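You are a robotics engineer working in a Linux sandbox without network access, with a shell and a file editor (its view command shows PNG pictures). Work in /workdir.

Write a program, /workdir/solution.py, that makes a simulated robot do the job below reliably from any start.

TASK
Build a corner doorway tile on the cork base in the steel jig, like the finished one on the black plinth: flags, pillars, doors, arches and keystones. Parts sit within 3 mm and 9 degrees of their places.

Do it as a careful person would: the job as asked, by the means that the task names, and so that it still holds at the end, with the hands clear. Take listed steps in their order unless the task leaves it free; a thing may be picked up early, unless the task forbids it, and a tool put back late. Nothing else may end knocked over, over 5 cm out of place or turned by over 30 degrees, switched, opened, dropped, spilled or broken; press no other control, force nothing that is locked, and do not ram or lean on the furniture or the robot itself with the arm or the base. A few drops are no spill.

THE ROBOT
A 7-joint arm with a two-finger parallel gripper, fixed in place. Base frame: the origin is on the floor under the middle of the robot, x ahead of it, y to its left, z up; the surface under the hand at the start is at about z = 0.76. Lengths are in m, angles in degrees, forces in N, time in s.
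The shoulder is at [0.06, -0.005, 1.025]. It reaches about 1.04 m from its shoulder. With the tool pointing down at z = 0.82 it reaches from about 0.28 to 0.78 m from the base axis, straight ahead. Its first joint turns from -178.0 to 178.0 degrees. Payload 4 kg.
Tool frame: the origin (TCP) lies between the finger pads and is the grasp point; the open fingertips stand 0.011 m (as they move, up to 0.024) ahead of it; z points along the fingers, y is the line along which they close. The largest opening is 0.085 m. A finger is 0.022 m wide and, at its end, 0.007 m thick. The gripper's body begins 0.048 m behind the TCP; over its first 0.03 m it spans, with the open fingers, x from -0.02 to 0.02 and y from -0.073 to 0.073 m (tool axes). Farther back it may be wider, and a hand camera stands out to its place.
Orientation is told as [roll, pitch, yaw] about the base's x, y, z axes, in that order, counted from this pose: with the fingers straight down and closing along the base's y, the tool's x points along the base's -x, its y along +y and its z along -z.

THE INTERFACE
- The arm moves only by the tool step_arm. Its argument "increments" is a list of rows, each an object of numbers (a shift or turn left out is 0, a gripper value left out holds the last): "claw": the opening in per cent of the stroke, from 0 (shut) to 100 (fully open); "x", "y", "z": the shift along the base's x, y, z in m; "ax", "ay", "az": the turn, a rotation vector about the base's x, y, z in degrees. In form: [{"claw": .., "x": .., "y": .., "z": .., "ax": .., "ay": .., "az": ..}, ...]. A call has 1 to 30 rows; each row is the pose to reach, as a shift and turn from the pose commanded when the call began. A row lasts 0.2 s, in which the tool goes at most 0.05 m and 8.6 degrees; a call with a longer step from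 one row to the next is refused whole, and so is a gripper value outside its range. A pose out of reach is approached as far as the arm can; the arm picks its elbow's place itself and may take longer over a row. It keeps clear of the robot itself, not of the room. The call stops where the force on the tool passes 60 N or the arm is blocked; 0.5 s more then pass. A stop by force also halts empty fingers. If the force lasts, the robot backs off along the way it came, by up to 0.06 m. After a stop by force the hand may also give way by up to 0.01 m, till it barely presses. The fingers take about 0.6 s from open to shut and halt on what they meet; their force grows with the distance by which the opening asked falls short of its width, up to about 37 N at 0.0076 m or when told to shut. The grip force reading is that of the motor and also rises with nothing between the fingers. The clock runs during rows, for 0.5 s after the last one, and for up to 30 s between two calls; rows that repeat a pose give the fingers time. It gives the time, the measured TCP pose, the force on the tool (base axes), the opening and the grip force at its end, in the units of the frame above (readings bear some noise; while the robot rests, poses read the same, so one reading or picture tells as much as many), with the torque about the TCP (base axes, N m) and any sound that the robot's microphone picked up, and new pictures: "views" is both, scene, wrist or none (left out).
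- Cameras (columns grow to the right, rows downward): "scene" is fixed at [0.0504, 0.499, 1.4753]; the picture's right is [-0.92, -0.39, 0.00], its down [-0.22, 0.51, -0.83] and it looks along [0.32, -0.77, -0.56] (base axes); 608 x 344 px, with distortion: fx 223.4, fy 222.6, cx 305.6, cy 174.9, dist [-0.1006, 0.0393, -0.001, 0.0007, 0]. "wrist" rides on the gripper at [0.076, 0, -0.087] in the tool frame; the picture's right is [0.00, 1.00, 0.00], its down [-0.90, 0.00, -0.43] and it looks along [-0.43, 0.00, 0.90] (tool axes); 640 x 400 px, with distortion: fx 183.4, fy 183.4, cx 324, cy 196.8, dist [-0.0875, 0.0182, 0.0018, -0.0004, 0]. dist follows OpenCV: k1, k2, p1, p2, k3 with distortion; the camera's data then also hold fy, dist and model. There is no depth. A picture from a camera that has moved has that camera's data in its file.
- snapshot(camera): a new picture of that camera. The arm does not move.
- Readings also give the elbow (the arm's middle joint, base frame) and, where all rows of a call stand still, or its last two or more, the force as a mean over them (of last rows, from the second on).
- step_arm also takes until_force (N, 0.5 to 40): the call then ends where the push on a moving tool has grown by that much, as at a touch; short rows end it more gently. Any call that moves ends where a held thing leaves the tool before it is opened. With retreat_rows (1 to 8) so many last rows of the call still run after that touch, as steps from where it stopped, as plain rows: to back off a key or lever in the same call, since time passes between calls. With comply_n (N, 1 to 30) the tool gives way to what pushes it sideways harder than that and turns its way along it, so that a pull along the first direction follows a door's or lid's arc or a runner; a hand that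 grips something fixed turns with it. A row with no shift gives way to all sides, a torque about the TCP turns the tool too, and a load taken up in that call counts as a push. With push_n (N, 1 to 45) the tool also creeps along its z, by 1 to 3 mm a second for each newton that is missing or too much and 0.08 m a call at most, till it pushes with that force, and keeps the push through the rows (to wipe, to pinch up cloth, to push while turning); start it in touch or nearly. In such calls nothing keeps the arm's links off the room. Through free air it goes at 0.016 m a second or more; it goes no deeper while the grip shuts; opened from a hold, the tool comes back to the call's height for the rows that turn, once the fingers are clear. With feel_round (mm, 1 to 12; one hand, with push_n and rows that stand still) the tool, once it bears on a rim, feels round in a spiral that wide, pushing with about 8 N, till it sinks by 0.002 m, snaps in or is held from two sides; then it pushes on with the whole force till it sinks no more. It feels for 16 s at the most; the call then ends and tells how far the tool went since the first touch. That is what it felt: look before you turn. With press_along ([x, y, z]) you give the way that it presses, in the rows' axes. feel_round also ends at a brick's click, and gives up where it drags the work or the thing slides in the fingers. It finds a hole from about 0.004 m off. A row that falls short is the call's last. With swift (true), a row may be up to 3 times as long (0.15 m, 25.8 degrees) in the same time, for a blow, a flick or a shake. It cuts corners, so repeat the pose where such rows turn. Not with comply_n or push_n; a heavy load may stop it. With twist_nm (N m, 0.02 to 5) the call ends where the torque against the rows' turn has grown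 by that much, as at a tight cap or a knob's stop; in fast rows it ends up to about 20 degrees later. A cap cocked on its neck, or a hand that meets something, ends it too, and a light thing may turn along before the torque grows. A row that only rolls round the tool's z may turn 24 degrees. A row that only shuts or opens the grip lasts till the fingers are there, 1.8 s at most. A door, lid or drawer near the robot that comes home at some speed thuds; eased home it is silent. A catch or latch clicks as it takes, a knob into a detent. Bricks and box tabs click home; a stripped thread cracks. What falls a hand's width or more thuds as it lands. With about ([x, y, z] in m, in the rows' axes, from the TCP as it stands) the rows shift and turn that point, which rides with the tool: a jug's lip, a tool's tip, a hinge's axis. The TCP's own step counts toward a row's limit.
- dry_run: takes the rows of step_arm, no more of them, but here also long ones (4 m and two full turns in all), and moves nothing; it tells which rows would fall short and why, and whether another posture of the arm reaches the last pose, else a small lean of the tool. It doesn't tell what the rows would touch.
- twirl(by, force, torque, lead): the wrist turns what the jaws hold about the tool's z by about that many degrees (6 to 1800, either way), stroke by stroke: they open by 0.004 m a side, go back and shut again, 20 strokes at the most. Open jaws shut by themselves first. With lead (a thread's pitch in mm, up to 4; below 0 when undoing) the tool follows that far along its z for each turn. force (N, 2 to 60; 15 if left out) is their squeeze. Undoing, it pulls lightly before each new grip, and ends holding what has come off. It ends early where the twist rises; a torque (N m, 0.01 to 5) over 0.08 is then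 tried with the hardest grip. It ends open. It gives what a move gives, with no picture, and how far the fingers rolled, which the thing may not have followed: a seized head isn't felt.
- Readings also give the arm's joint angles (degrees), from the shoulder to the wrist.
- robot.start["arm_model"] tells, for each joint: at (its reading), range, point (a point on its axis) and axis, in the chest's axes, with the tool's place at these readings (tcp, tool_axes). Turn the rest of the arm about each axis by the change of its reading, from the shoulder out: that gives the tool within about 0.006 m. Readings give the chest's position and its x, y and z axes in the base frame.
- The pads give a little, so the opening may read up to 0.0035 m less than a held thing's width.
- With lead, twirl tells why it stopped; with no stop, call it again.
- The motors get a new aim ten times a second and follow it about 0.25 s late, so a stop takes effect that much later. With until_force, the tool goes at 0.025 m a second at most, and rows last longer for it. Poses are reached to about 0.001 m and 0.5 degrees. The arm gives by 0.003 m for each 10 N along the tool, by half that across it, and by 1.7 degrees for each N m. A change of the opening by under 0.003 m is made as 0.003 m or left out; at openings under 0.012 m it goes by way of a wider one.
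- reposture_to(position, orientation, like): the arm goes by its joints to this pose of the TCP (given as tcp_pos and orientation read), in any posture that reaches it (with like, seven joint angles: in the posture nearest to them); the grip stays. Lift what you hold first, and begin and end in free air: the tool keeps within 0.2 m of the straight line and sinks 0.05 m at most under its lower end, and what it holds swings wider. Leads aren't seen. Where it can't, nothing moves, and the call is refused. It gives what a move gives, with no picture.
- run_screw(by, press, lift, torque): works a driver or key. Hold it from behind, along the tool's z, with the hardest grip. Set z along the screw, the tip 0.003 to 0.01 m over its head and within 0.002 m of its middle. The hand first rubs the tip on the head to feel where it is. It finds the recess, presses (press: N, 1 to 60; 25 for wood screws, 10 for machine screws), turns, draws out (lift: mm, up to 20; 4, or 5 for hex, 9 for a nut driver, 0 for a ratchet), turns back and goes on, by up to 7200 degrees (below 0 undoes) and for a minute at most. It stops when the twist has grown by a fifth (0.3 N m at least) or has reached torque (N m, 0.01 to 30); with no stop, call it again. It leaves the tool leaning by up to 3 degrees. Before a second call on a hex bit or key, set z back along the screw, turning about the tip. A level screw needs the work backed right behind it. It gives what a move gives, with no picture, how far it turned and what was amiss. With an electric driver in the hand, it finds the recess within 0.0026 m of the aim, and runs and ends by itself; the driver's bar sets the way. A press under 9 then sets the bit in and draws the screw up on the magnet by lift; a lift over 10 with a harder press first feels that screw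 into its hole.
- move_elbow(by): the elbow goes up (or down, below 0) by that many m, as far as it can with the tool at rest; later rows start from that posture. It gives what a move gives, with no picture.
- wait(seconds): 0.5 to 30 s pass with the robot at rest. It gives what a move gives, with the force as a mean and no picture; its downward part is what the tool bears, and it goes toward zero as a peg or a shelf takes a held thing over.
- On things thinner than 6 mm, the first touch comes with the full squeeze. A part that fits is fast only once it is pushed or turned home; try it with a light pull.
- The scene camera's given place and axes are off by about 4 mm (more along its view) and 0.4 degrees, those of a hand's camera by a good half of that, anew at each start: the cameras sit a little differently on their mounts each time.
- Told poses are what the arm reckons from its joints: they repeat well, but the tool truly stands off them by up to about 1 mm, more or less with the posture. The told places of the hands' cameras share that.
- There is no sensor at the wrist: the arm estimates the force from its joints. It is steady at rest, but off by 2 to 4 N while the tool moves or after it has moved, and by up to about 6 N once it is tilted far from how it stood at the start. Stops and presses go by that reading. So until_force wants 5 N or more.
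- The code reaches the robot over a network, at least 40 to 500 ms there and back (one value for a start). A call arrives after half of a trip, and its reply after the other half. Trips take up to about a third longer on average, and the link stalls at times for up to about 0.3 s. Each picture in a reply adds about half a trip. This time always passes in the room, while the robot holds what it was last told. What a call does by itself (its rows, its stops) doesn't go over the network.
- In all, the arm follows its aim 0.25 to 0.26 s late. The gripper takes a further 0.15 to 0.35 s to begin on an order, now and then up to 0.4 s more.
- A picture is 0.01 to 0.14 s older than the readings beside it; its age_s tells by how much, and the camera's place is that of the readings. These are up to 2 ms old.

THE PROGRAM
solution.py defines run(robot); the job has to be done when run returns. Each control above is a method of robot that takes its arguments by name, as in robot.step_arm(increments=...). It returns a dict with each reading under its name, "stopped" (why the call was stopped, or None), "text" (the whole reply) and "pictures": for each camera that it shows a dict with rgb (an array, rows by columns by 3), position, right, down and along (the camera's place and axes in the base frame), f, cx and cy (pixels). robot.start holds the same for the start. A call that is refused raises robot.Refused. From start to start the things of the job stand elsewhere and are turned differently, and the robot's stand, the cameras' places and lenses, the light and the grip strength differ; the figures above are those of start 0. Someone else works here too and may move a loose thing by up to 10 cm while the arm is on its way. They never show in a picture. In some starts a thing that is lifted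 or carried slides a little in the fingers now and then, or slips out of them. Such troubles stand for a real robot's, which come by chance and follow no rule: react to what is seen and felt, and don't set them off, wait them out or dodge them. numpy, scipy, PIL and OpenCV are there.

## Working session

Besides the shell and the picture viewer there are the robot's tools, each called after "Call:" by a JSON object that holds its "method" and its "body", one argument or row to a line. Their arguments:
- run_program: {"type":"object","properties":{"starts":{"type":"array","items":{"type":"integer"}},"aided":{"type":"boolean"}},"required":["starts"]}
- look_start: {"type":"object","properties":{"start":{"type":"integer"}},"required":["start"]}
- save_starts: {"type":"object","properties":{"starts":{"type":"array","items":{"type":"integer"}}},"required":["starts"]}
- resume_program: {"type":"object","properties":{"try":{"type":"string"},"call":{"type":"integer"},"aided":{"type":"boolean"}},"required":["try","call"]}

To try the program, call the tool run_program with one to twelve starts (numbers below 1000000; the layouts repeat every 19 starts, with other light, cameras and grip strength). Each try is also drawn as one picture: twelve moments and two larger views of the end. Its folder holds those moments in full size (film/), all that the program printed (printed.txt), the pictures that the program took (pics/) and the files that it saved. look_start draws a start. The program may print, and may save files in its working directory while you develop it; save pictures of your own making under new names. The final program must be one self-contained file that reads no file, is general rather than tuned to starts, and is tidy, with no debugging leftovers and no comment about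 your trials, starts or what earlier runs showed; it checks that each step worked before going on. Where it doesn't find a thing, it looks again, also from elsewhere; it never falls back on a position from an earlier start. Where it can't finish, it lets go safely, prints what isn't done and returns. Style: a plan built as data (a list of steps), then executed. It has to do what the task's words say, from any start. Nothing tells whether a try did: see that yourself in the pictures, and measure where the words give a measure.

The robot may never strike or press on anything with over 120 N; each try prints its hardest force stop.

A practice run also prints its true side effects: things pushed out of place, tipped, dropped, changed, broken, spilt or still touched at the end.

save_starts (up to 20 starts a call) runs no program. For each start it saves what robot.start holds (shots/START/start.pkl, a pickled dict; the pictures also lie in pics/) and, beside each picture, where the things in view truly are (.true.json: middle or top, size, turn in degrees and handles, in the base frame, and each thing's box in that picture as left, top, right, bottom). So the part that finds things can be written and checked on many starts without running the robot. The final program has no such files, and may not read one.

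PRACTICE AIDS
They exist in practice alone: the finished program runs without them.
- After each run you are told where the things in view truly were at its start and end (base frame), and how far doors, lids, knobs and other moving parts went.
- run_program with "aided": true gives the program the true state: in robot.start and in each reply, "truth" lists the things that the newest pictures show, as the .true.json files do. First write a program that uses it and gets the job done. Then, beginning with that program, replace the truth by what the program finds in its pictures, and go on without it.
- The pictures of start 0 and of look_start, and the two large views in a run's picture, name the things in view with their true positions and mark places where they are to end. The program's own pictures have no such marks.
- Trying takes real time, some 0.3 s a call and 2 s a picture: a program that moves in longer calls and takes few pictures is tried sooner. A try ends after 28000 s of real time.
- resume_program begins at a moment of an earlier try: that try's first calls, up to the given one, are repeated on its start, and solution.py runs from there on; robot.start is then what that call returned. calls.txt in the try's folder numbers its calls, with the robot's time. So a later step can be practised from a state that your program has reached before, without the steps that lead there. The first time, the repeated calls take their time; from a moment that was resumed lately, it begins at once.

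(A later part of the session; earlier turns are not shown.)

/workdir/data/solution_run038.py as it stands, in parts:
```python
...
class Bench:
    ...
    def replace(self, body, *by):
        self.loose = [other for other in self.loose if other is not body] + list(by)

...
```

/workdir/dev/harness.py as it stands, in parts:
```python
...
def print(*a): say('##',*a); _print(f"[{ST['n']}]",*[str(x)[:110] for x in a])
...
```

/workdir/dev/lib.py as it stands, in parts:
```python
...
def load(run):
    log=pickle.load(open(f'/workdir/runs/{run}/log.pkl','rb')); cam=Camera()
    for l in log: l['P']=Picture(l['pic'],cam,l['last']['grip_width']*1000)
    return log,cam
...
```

```bash
cd /workdir && sed -n 140,165p solution.py | cut -c1-190; echo ...; sed -n 965,1010p solution.py | cut -c1-190; echo ...; sed -n 1100,1135p solution.py | cut -c1-190; ls shots | head -50; python3 - <<'E'
import json,glob
f=sorted(glob.glob('/workdir/shots/*/pics/*.true.json')+glob.glob('/workdir/shots/*/*.true.json'))
print(len(f),f[:3])
for p in f:
    d=json.load(open(p))
    things=d if isinstance(d,list) else d.get('things',d)
    for t in things:
        if 'door' in json.dumps(t) and 'plank' in json.dumps(t):
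            print(p,t); raise SystemExit
E
```

```text
               box((-9.2, -4.2), (-9.2, -5.6), (0, 75.2)), box((4.2, 9.2), (-9.2, -4.2), (0, 75.2))],
    'jamb': [box((-5.6, 9.2), (-9.2, 9.2), (0, 47.2)), box((-9.2, -5.6), (4.2, 9.2), (0, 47.2)),
             box((-9.2, -5.6), (-9.2, -4.2), (0, 47.2)), peg(0, 0, 47.2, 55.6)],
    'door': [box((-21.8, 21.8), (-2.8, 2.8), (0, 46.6), OAK),
             prism([(-19, 46.6), (19, 46.6), (13, 54.7), (5, 58.9), (-5, 58.9), (-13, 54.7)], 2.8, OAK)],
    'arch': [prism([(-26.5, 1.5), (-14.3, 12.3), (-17, 26.8), (-26.5, 26.8)], 9.2),
             prism([(-1.7, 12.3), (11.5, 0), (29.5, 0), (29.5, 26.8), (1, 26.8)], 9.2),
             box((-14.5, -1.5), (-9.2, 9.2), (12.3, 16)), box((-30, -26.5), (-2.9, 2.9), (0, 26.8))],
    'keystone': [prism([(-5.7, 0), (5.7, 0), (8.4, 15.9), (-8.4, 15.9)], 10.2, OCHRE)],
    'holder': [box((-30, 30), (-17.3, 17.3), (0, 18.8), BEECH), box((-30, 30), (24.7, 43), (0, 18.8), BEECH),
               box((-30, 30), (-43, -24.7), (0, 18.8), BEECH), box((-29, 29), (-25, 25), (0, 5), BLACK)],
    'jig': [box((-59.9, 59.9), (-59.9, 59.9), (0, 6.4), STEEL), box((-38, 38), (-38, 38), (6.4, 12), CORK),
            *around(box((38, 49.8), (-13.8, 13.8), (6.4, 9.6), BLACK), stud(45, 0, 9.6, 10.9)),
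            peg(-28.5, 28.5, 12, 33), peg(28.5, 28.5, 12, 33), peg(-28.5, -28.5, 12, 33), peg(19, -19, 12, 16.6)],
}
FLAGS = ('plain flag', 'holed flag')
# the heights at which a part may come to rest: the table, the jig's plate, the cork and the flags
FLOORS = (0, 6.4, 12, 21)


class Shape:
    """A solid made of convex pieces, with its stones' pattern where it has one."""

    def __init__(self, kind):
        self.pieces, sides, planes, colours, side_of = [], {}, [], [], []
        for corners, colour in PIECES[kind]:
...
        return [pose.shifted(lift * UP) for pose, lift in zip(poses, lifts)]


def width_along(shape, axis):
    return float(np.ptp(shape.corners @ axis))


def alike(part):
    """The part, and the part turned about if it is then the same."""
    return [part, part.at(part.pose @ Pose(np.zeros(3), rz(180)))][:2 if part.kind in ('door', 'keystone') else 1]


def tool_for(tips, R, opening):
    """The tool's pose with the fingertips at a point; where it leans, the lower corner of the pads stays about as high."""
    return Pose(tips + max(0, 11 * abs(R[2, 0]) - 1) * UP + 7 * R[:, 2] * FLAT - tip_ahead(opening) * R[:, 2], R)


def headroom(kind):
    """How high a part goes over the table and over things on it; one that slides down to the table must still clear them."""
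    return (12, 12) if kind in FLAGS else (18, 18) if kind == 'keystone' else (18, 26)


def seating_grasps(step, seat, middle, terrain):
    """The ways to hold a part over its seat, with their costs: fingers down, or leant where the seat is far off."""
    lift, options = UP * (max(18, *headroom(step.kind)) - terrain.gap(seat.corners)), []

    def stretch(lean):
        elbow = posture((seat.pose @ tools[lean]).shifted(lift))[3]
        slant = abs(lean) / (4 if step.kind in FLAGS else 30) + max(0, abs(lean) - 30) / 2
        return max(0, 27 - elbow) / 10 + 9 * (elbow < 16) + 9 * (elbow < 14) + slant

    for yaw, half_turn in itertools.product(step.hand_yaws, (0, 180)):
        width = width_along(seat.shape, rz(yaw) @ Y)
        tools = {lean: tool_for(np.array(step.fingertips), facing(yaw + half_turn) @ ry(lean), width) for lean in range(-40, 41, 5)}
        lean = min(tools, key=stretch)
        grasp = Grasp(tools[lean], width, 7)
        put = seat.pose @ grasp.tool
        cost = strain(put, put.shifted(lift)) + abs(lean) / 20 - put.R[:, 0] @ (middle - put.p) / 100
        if cost < math.inf:
            options.append((cost + 5 * (not terrain.admits(put.shifted(30 * UP), grasp)), grasp, posture(put)[6]))
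    return options


def straight_to_seat(part, seating, terrain, slack, failed):
    """The best of the seating grasps that the arm can make where an upright part stands."""
    options = []
...
            options.append((strain(tool, tool.shifted(pull + 80 * UP)) + lean / 15 + ahead / 5 - openness / 10, tool, pull))
    cost, tool, pull = min(options, key=lambda option: option[0], default=(math.inf, None, None))
    if cost == math.inf:
        raise Stuck(f'the {part.kind} lies where the fingers cannot get at it')
    return tool, pull


# ---------------------------------------------------------------- the plan, and what is known of the bench

# place and yaw: the seat, in the jig's frame. hand_yaws and fingertips: the grasp, in the part's frame.
# drop: how far above its seat the part may be let go (the last flag's neighbours stop the fingers).
Step = namedtuple('Step', 'name kind place yaw hand_yaws fingertips drop')
PLAN = [
    Step('inner flag', 'plain flag', (19, -19, 12), 0, (0, 90), (0, 0, 1.8), 1.8),
    Step('first jamb flag', 'holed flag', (19, 19, 12), -90, (0,), (-8, 0, 1.8), 1.8),
    Step('second jamb flag', 'holed flag', (-19, -19, 12), 90, (90,), (0, 8, 1.8), 1.8),
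    Step('corner flag', 'holed flag', (-19, 19, 12), 0, (0,), (-8, 0, 4), 6.5),
    Step('corner pillar', 'pillar', (-28.5, 28.5, 21), 0, (0, 90), (0, 0, 37), 1.8),
    Step('first jamb', 'jamb', (28.5, 28.5, 21), 0, (0,), (0, 0, 11), 1.8),
    Step('second jamb', 'jamb', (-28.5, -28.5, 21), -90, (0,), (0, 0, 11), 1.8),
    Step('first door', 'door', (0, 28.5, 21), 0, (0,), (0, 0, 36), 1.8),
    Step('second door', 'door', (-28.5, 0, 21), -90, (0,), (0, 0, 36), 1.8),
    Step('first arch', 'arch', (8, 28.5, 69), 0, (0,), (8, 0, 4), 1.8),
    Step('second arch', 'arch', (-28.5, -8, 69), -90, (0,), (8, 0, 4), 1.8),
    Step('first keystone', 'keystone', (0, 28.5, 85), 0, (0,), (0, 0, 4), 1.8),
    Step('second keystone', 'keystone', (-28.5, 0, 85), -90, (0,), (0, 0, 4), 1.8),
]
# where to press a part that has a peg off its middle, and how far to open the fingers round that peg
PRESSES = {'holed flag': (-9.5, 9.5, 11), 'arch': (17, 0, 0)}


def bears(step, other):
    """Whether the part of one step lies under that of another."""
    apart = np.subtract(other.place, step.place)
    return apart[2] > 0 and length(apart[:2]) < 40

0
1
10
11
12
13
14
15
16
17
18
2
3
4
5
6
7
8
9
38 ['/workdir/shots/0/pics/000_scene.true.json', '/workdir/shots/0/pics/000_wrist.true.json', '/workdir/shots/1/pics/000_scene.true.json']
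/workdir/shots/0/pics/000_scene.true.json {'name': 'plank door', 'centre': [0.38, -0.479, 0.795], 'size': [0.044, 0.006, 0.06], 'yaw': -174.0, 'tilt': 0, 'foot_top_z': [0.765, 0.825], 'box': [317, 168, 325, 176]}
```

```bash
cd /workdir && sed -n 1762,1800p solution.py | cut -c1-170; sed -n 165,232p solution.py | cut -c1-170; python3 - <<'E'
import pickle
t=pickle.load(open('data/tex_door.pkl','rb'))
print(type(t), (list(t.keys()) if hasattr(t,'keys') else len(t)))
E
```

```text
            print(f'Letting go: {what}')
    undone = [step.name for step in job.left_to_do()]
    print('Not done: ' + ', '.join(undone) if undone else 'The tile is built.')


# ---------------------------------------------------------------- the look of the parts
# The stones, joints and planks of each part: one palette index for each point of its skin, packed.

PATTERNED = ('plain flag', 'holed flag', 'pillar', 'jamb', 'door', 'arch')
PALETTE = np.float32([
    (0.40, 0.05), (0.51, 0.12), (0.54, 0.07), (0.59, 0.14), (0.65, 0.17), (0.67, 0.09), (0.79, 0.18), (0.82, 0.10),
    (0.96, 0.12), (1.13, 0.14), (1.27, 0.35), (1.31, 0.17), (1.47, 0.19), (1.65, 0.22), (1.74, 0.41), (1.82, 0.24),
    (2.03, 0.26), (2.37, 0.36), (0.59, 0.36), (0.94, 0.52), (1.16, 0.95), (1.30, 0.64), (1.44, 1.18), (1.83, 1.44)])
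PATTERNS = """
LRx4!F+o`-Q&~vkJ8J+f_4ojP|Nq^90D%BtEPN|#9=<)DzF!{O9{?S&0SWAPXM5fE!Oy(<soMq^Dj3si>yFdgwy|dHde;<Ip6of<pzXZuyFKrBir2E+vIth*
jo!`OaJgGsvfGDUZ1=Br?_Tk8yN&mBz3+CN-+kwxecPkV%Xf4mu;u7!kP!qELQOyoJrIzDQ_`AwNMr_{P?8Fs$})z4XeB)&5QHRUGNup`CZYt>2{S1G1ye*q
396s!X{vsZ14W-J?LLIN4HHmM-SM)Kp=m+n3W!|%E`wX1q%<iRPk(*jbx3P(d)=Jtg;_lLd1)JXp0avsr>Pj8t{+%K(_7rnFx~MG(HT#<J>}hGw7he--Ozjr
s^9?KhGGE%23eNta^!$wz;2XAIJa)6yRIdB=dg$N`=nZa_u6|0TFdTk^3PTtdQ>*uE=7}p1NphFVE?VGuRo)>=tT$)mb0O72&@ewPY}cq<&hDZCB;mdiJK8a
ZzB~V>dduEymgHPp1SBzqHQ2hE)~YcnpTtq=rVVjvH?o8e?k3v{`%LL2ezt+`lrUAk`jY809vZll%GWVuAg;bq@1Q8rFg7K1`oQf>c0H`eBQgibOyEt(sTjG
zdRp14%joIf|6`DV}Ovsq6#35G>s@i7zr;Pzf5jhT$pu-)&3^9&VO9^*9<m!ENqHX$p(heZ`IQgqE*GqL`q9tCa~(*L&;^Yz3VyKGR+XVa5ETb)}jj%e!qTj
2DwFS3ugrvVtXz4=A&JH98JSbuAwBNISjD8nZ15+(YVt}RS1>As;QL&nn;4tPUgiI`&VtegmxcB-u4@+>OO{$(mCVnr%yPyY9x=Mf|Lo5ZkfTmu>r_$r(Suz
@91TXfD2D2N0sLqymYB7l(CgUH+DK*!mw;ut<<|jX;|B2?pN4_V1;Q7Pj2qA;^k(La|JS@_oNebhUmPY@5VuR&8d~RnVHa~qhvj$iK|xE?JE5Cl}GC(E_$6y
@L+tC3tzOFOe*=+-r$pxnrBiH)O3Oi9iBUUxoFoOmuu>_-hFQUK}+M)^ap_}<MHt79PY@6$(oG$da{(vRs{6n2}CV(of(~M!ApYm1+)+%?G}~iipaE2Uwq5N
O}&V`l9kn<_24yW8Ma)${pa|1+edxs!gPvtzh2XL8CJo1yAs;vWm+^XG@^=#SMaj#wMuacBB%6M-uw}+R)<Q_6PXG8`22_L{!vHR>GSh{MN{a*@9_I?WtUPY
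-#<IhxK^^lxIt8ir7*LBw8<j~V9{hE5W|Cl#u#CT3@IENI73C0+Ng@c7Q!IGX3Z?orWFh<t0A%qTq|%ANlPJ%R*1$JY{HrlrI6ZDOEj_2h00ZAKIf^TFEdRX
kir&OYUG(GK7Y01vxAd?WEv2|4q}*6$Y_KiRUA2T?B<+1BB;*}%eFCQJRUiYCmhF&DG;qHH)A=EI9HP(P@!XBU}>%XpaIPKfHOjMaq@u3FW2D;HxD)juVCa&
)e%3}RauNS5&S{$9q_VOg7X%~e>hg6y<XQBjovub7b#3|w1?&TaBOK%Z1!N~hKURtFvDh+gdq=QwH-+na2n+cDoS;Bs;GoRlFL;jr77IA3{{ATsH`Bw91yGg
M3oq25bkKRgH4!d!4O#sG-gRr3ab!sHd&$_Z3sdPB^65}5JnaqIV{m-kGNFTl>Ew~xm8DJ!^c`YcdBU&B9w|eDi$NBY*)$N_FNi+DiY=7rFF*{M}L2a_4BcD
KVRMknk$`c-US>oj-+%-5n8AGZNl1G3^W%}`}F<yHXe}IKR$-aSMGbCE{<F+qeUnsZT%#cSXhd(LWzt$ewY@}DuOd6oNKu&@jonE-#Y7F_2*`eNC-l_nbQU1
B9TanL|PT`YjI-Un?<aPWpO+Cx>dzc1+Rua5Q>8So4Kw_!ltpR=;YP}2C)L6PmqchB^m~y=i4-!ogTiu8RsIio(Er!_Ok<BhJ#u7UB8)Ss3Dt{J(@Tf>@}5R
8v0=Pea$$Ythmc%rM`+pM1&H7wGg0Aci%Q^9*YPpPD1A1Dv}9yrB{SXL_{$Ug6xNHITT|fL{43wUFFua^z<Di70^I|fLK^Sfhg0hi*ackIeFeolryW@d1-@-
Yly7j87`WKz<A`}r?z|RoeAXo<?z-Hv-aZg?AE%Rh9`;;8_$w4AP6(!=IQvSyVOd`*A^*GX|y(7Kvk(Pta*8CmoxhHV0NAH8Bur96SQ?ln(+T>R!6OOH$rQa
kuG{;X{MB-iu4%zA!ByB#y#myaQB|o3?wY~3p2TEw(Qj`mrWK@#i}0jtt(LP#P7SRH7Kf$t-GqHNmO$hB{p(hHj1MO6{>PWO3~Zsvq#tD@7t(6eHYar*K@B^
#&(>mx07CrG+6IdW{^K%C*%PjG6ThPP_-$^`CcFGhj1^x0Jp(my@*Z&mShdB4_By>o%Qci^*m6+CxQTMHD5W$GQ5>EA@^G<XTsuqC>M5mA8WDs7z7YQu%w>E
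1R^~uQM|RQAisBIRa1U8T6>ppq#(ibkhWx?_E;N^P`TshXEpH14TOukfG>t$*Cw9=Z?KiyzM(*9-w9?#?^s%iTn4!6lY(g~rlW%-E0R~YeCwex?sv&u_m`3d
6xJ$xzb;f$-N7r)u`|%OuSau8pl5|90o}QAJGpJ&M|W`<9Nmpd^pLV44z7Xhy~i>EWqXRrPqR+_J=`}C)>H(FA>}Am#e|EA#UoG&q!5kC^9|}~25XoVz;~xk
&_e89Zcm-xr)8ZWP<?xv?M&_S#Un`=XH7Z*P%=VAru=#!0Hdwt?|XKzg+|j7`5FZs7xlTrL<DO0^51V}#QAD<tzmnO(cZ~3UMXKMKJywLZQnPN5;9j(Nn<3w
hi?*x1$!f%tz=-AFQnm`J(MReu~is89JtI9Zz5vE=-~*2Q@G9Qm!0HZAa|%`9(X`WW||xcNv9}RV#^2qdjrD~+vjPSfZt#s8Z^D_O;z}oC(loj-9z2WfIWaX
;5cFA*o}Z3Y_%K)rD+ZXaW3`E(YY7%Yi5E7Q&mIU^xAv!>?HN!>dyBYLINMs601%m8zUsIQUiH*Tzwq79+_PaiPv*g$vf9l#}SJk5-qZzj;C2}Ryw#n8Bul3
        for corners, colour in PIECES[kind]:
            own = np.unique(ConvexHull(corners).equations.round(4) + 0.0, axis=0)
            self.pieces.append((corners, slice(len(planes), len(planes) + len(own))))
            for plane in own:
                planes.append(plane)
                colours.append(colour)
                side_of.append(sides.setdefault((colour, *plane[:3].round()), len(sides)))
        self.planes, self.colours, self.side_of = np.array(planes), np.float32(colours), np.array(side_of)
        self.corners = np.vstack([corners for corners, _ in self.pieces])
        self.low, self.high = self.corners.min(0), self.corners.max(0)
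        self.centre = (self.low + self.high) / 2
        self.radius = np.linalg.norm(self.corners - self.centre, axis=1).max()
        self.pattern, self.rests = None, [UP]
        if kind not in ('jig', 'holder'):
            counts = np.round(self.high - self.low).astype(int) + 1
            self.pitch = (self.high - self.low) / (counts - 1)
            grid = self.low + self.pitch * np.moveaxis(np.indices(counts), 0, -1)
            inside = self.outside_by(grid) < 0.5
            self.shell = inside & ~ndimage.binary_erosion(inside)
            self.skin = grid[self.shell]
            self.balance = grid[inside].mean(0)
            self.rests += [up for up in self.steady_faces() if angle_between(up, UP) > 5]

    def steady_faces(self):
        """The directions that point up in each of the ways that the solid can lie."""
        for plane in np.unique(ConvexHull(self.corners).equations.round(3) + 0.0, axis=0):
            up = -unit(plane[:3])
            corners = (self.corners - self.balance) @ aligning(up, UP).T
            low = corners[:, 2].min()
            foot = ConvexHull(corners[corners[:, 2] < low + 0.2, :2])
            if foot.equations[:, 2].max() < 0.11 * low:
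                yield up

    def outside_by(self, points):
        beyond = points @ self.planes[:, :3].T + self.planes[:, 3]
        return np.min([beyond[..., own].max(-1) for _, own in self.pieces], axis=0)

    def paint(self, colours):
        """Spread one colour for each point of the skin over a grid of half the pitch."""
        volume = np.zeros(self.shell.shape + (2,), np.float32)
        volume[self.shell] = colours
        volume = volume[tuple(ndimage.distance_transform_edt(~self.shell, return_distances=False, return_indices=True))]
        self.pattern = ndimage.zoom(volume, [(2 * n - 1) / n for n in self.shell.shape] + [1], order=1)

    def colour_at(self, points, faces):
        if self.pattern is None:
            return self.colours[faces]
        cells = np.clip(np.rint(2 * (points - self.low) / self.pitch).astype(int), 0, np.array(self.pattern.shape[:3]) - 1)
        return self.pattern[tuple(cells.T)]


SHAPES = {kind: Shape(kind) for kind in PIECES}


class Body:
    def __init__(self, kind, pose):
        self.kind, self.shape, self.pose = kind, SHAPES[kind], pose

    @property
    def centre(self):
        return self.pose.apply(self.shape.centre)

    @property
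    def corners(self):
        return self.pose.apply(self.shape.corners)

    @property
    def tilt(self):
<class 'tuple'> 3
```

```bash
cd /workdir && ls runs/039_start501/film runs/039_start501/pics | head -40; ls runs/039_start501/pics | wc -l; sed -n 1,5p runs/039_start501/calls.txt | cut -c1-250
```

```text
runs/039_start501/film:
00_0s.png
01_44s.png
02_67s.png
03_139s.png
04_200s.png
05_282s.png
06_353s.png
07_491s.png
08_675s.png
09_895s.png
10_993s.png
11_1153s.png

runs/039_start501/pics:
000_scene.json
000_scene.png
000_wrist.json
000_wrist.png
004_wrist.json
004_wrist.png
006_wrist.json
006_wrist.png
009_wrist.json
009_wrist.png
011_wrist.json
011_wrist.png
014_wrist.json
014_wrist.png
017_wrist.json
017_wrist.png
019_wrist.json
019_wrist.png
022_wrist.json
022_wrist.png
024_wrist.json
024_wrist.png
028_wrist.json
028_wrist.png
031_wrist.json
392
1 1.0 s step_arm
2 6.3 s reposture_to
3 6.7 s snapshot
4 10.2 s step_arm
5 10.7 s snapshot
```

```bash
cd /workdir && export OMP_NUM_THREADS=1 && python3 - <<'E'
import runpy,numpy as np,cv2,glob,os
d=runpy.run_path('solution.py')
s=d['SHAPES']['door']
if s.pattern is None:
    for k,v in d.items():
        if callable(v) and 'paint' in k.lower(): print(k)
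print(s.pattern.shape)
p=s.pattern
a=p[:,0,::-1,0].T; b=p[::-1,-1,::-1,0].T
im=np.hstack([a,np.ones((a.shape[0],4)),b]); im=np.uint8(np.clip(im*200,0,255)); im=cv2.resize(im,None,fx=3,fy=3,interpolation=cv2.INTER_NEAREST)
im=cv2.cvtColor(im,cv2.COLOR_GRAY2BGR)
rows=[]
for r in ('runs/039_start500','runs/039_start501'):
    ps=sorted(glob.glob(r+'/pics/*wrist.png'),key=lambda p:int(os.path.basename(p).split('_')[0]))[-6:]
    row=[]
    for q in ps:
        x=cv2.imread(q)[20:220,140:420]; x=np.uint8(255*(x/255.)**0.5); row.append(x)
    rows.append(np.hstack(row))
big=np.vstack(rows)
pad=np.zeros((im.shape[0],big.shape[1],3),np.uint8); pad[:,:im.shape[1]]=im
cv2.imwrite('pics/y.png',np.vstack([pad,big]))
E
```

```text
(89, 13, 119, 2)
```

View /workdir/pics/y.png

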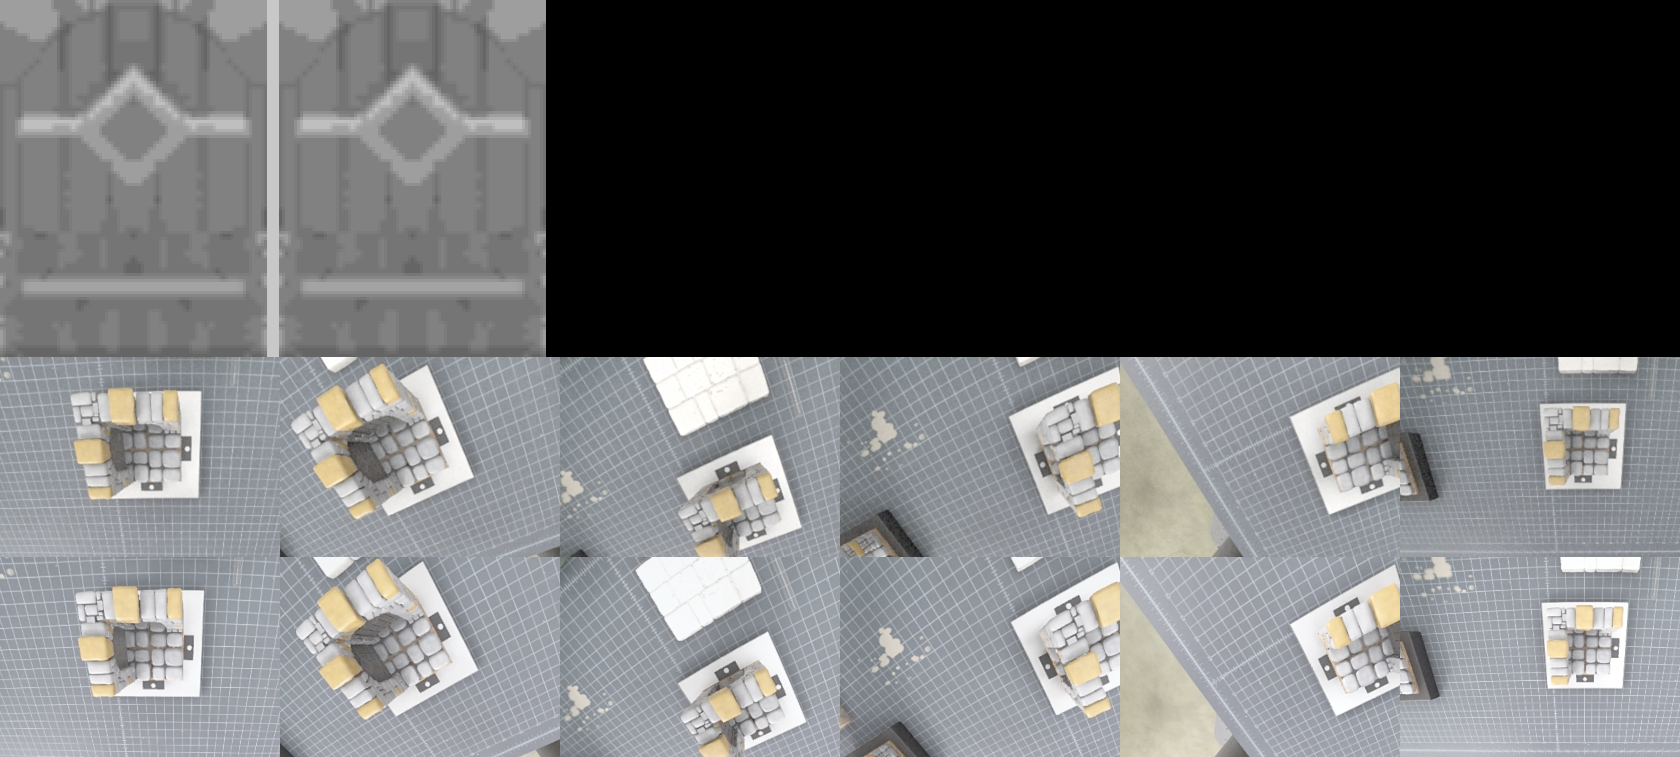

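```bash
cd /workdir && export OMP_NUM_THREADS=1 && cat runs/039_start500/pics/004_wrist.json | head -c 900; python3 - <<'E'
import json,glob,os,numpy as np,cv2
truth={'500':([(0.043,-0.55),(0.05,-0.509)],170),'501':([(-0.027,-0.509),(-0.009,-0.471)],155),'504':([(0.012,-0.57),(0.011,-0.528)],-179),
'502':([(0.339,-0.364),(0.302,-0.343)],-119),'505':([(0.39,-0.543),(0.377,-0.503)],-162),'498':([(0.348,-0.452),(0.309,-0.437)],-110),'497':([(0.228,-0.477),(0.21,-0.439)],-155),'496':([(-0.104,-0.505),(-0.098,-0.464)],172)}
rows={1:[],-1:[]}
for st,(doors,yaw) in truth.items():
    a=np.radians(yaw); ex=np.array([np.cos(a),np.sin(a),0]); ey=np.array([-np.sin(a),np.cos(a),0])
    ps=sorted(glob.glob(f'runs/039_start{st}/pics/*wrist.json'),key=lambda p:int(os.path.basename(p).split('_')[0]))
    ps=ps[:len(ps)//2]
    for side in (1,-1):
        c=max((np.array([x,y,0.795]) for x,y in doors),key=lambda c:side*c@ey)+side*0.003*ey
        u,v=np.meshgrid(np.linspace(-.028,.028,190),np.linspace(.034,-.02,184))
        P=c+u[...,None]*ex*-side+v[...,None]*np.array([0,0,1.])
        best=None
        for p in ps:
            j=json.load(open(p)); j=j.get('camera',j)
            pos=np.array(j['position']); R=np.array([j['right'],j['down'],j['along']])
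            if (pos-c)@ey*side<=0: continue
            q=(P[::183,::189].reshape(-1,3)-pos)@R.T
            if q[:,2].min()<0.03: continue
            K=np.array([[j.get('fx',j.get('f')),0,j['cx']],[0,j.get('fy',j.get('f')),j['cy']],[0,0,1]]); D=np.array(j['dist'],float)
            px=cv2.projectPoints(q,np.zeros(3),np.zeros(3),K,D)[0][:,0]
            if px.min()<5 or px[:,0].max()>635 or px[:,1].max()>260: continue
            area=cv2.contourArea(np.float32(px[[0,1,3,2]]))
            if best is None or area>best[0]: best=(area,p,pos,R,K,D)
        if best is None: rows[side].append(np.zeros((184,190,3),np.uint8)); continue
        area,p,pos,R,K,D=best
        px=cv2.projectPoints((P.reshape(-1,3)-pos)@R.T,np.zeros(3),np.zeros(3),K,D)[0].reshape(184,190,2).astype(np.float32)
        im=cv2.remap(cv2.imread(p.replace('.json','.png')),px[...,0],px[...,1],cv2.INTER_CUBIC)
        im=np.uint8(np.clip(im*3.2,0,255)); cv2.putText(im,f'{st} {side:+d}',(3,14),0,0.5,(0,0,255),1)
        rows[side].append(im)
cv2.imwrite('pics/y.png',np.vstack([np.hstack(rows[1]),np.hstack(rows[-1])]))
E
```

```text
{"position": [0.1927, -0.5815, 1.1372], "right": [-0.9757, -0.2195, 0.0035], "down": [-0.1967, 0.8814, 0.4294], "along": [-0.0974, 0.4182, -0.9031], "f": 183.4, "cx": 324.0, "cy": 196.8, "fy": 183.4, "dist": [-0.0875, 0.0182, 0.0018, -0.0004, 0], "model": "radial", "age_s": 0.097}
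```

View /workdir/pics/y.png

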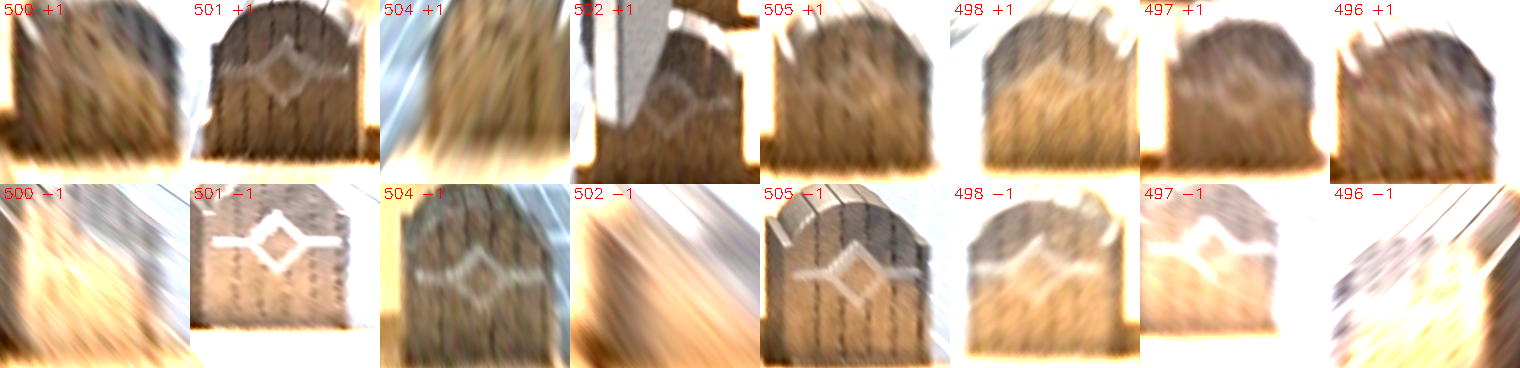

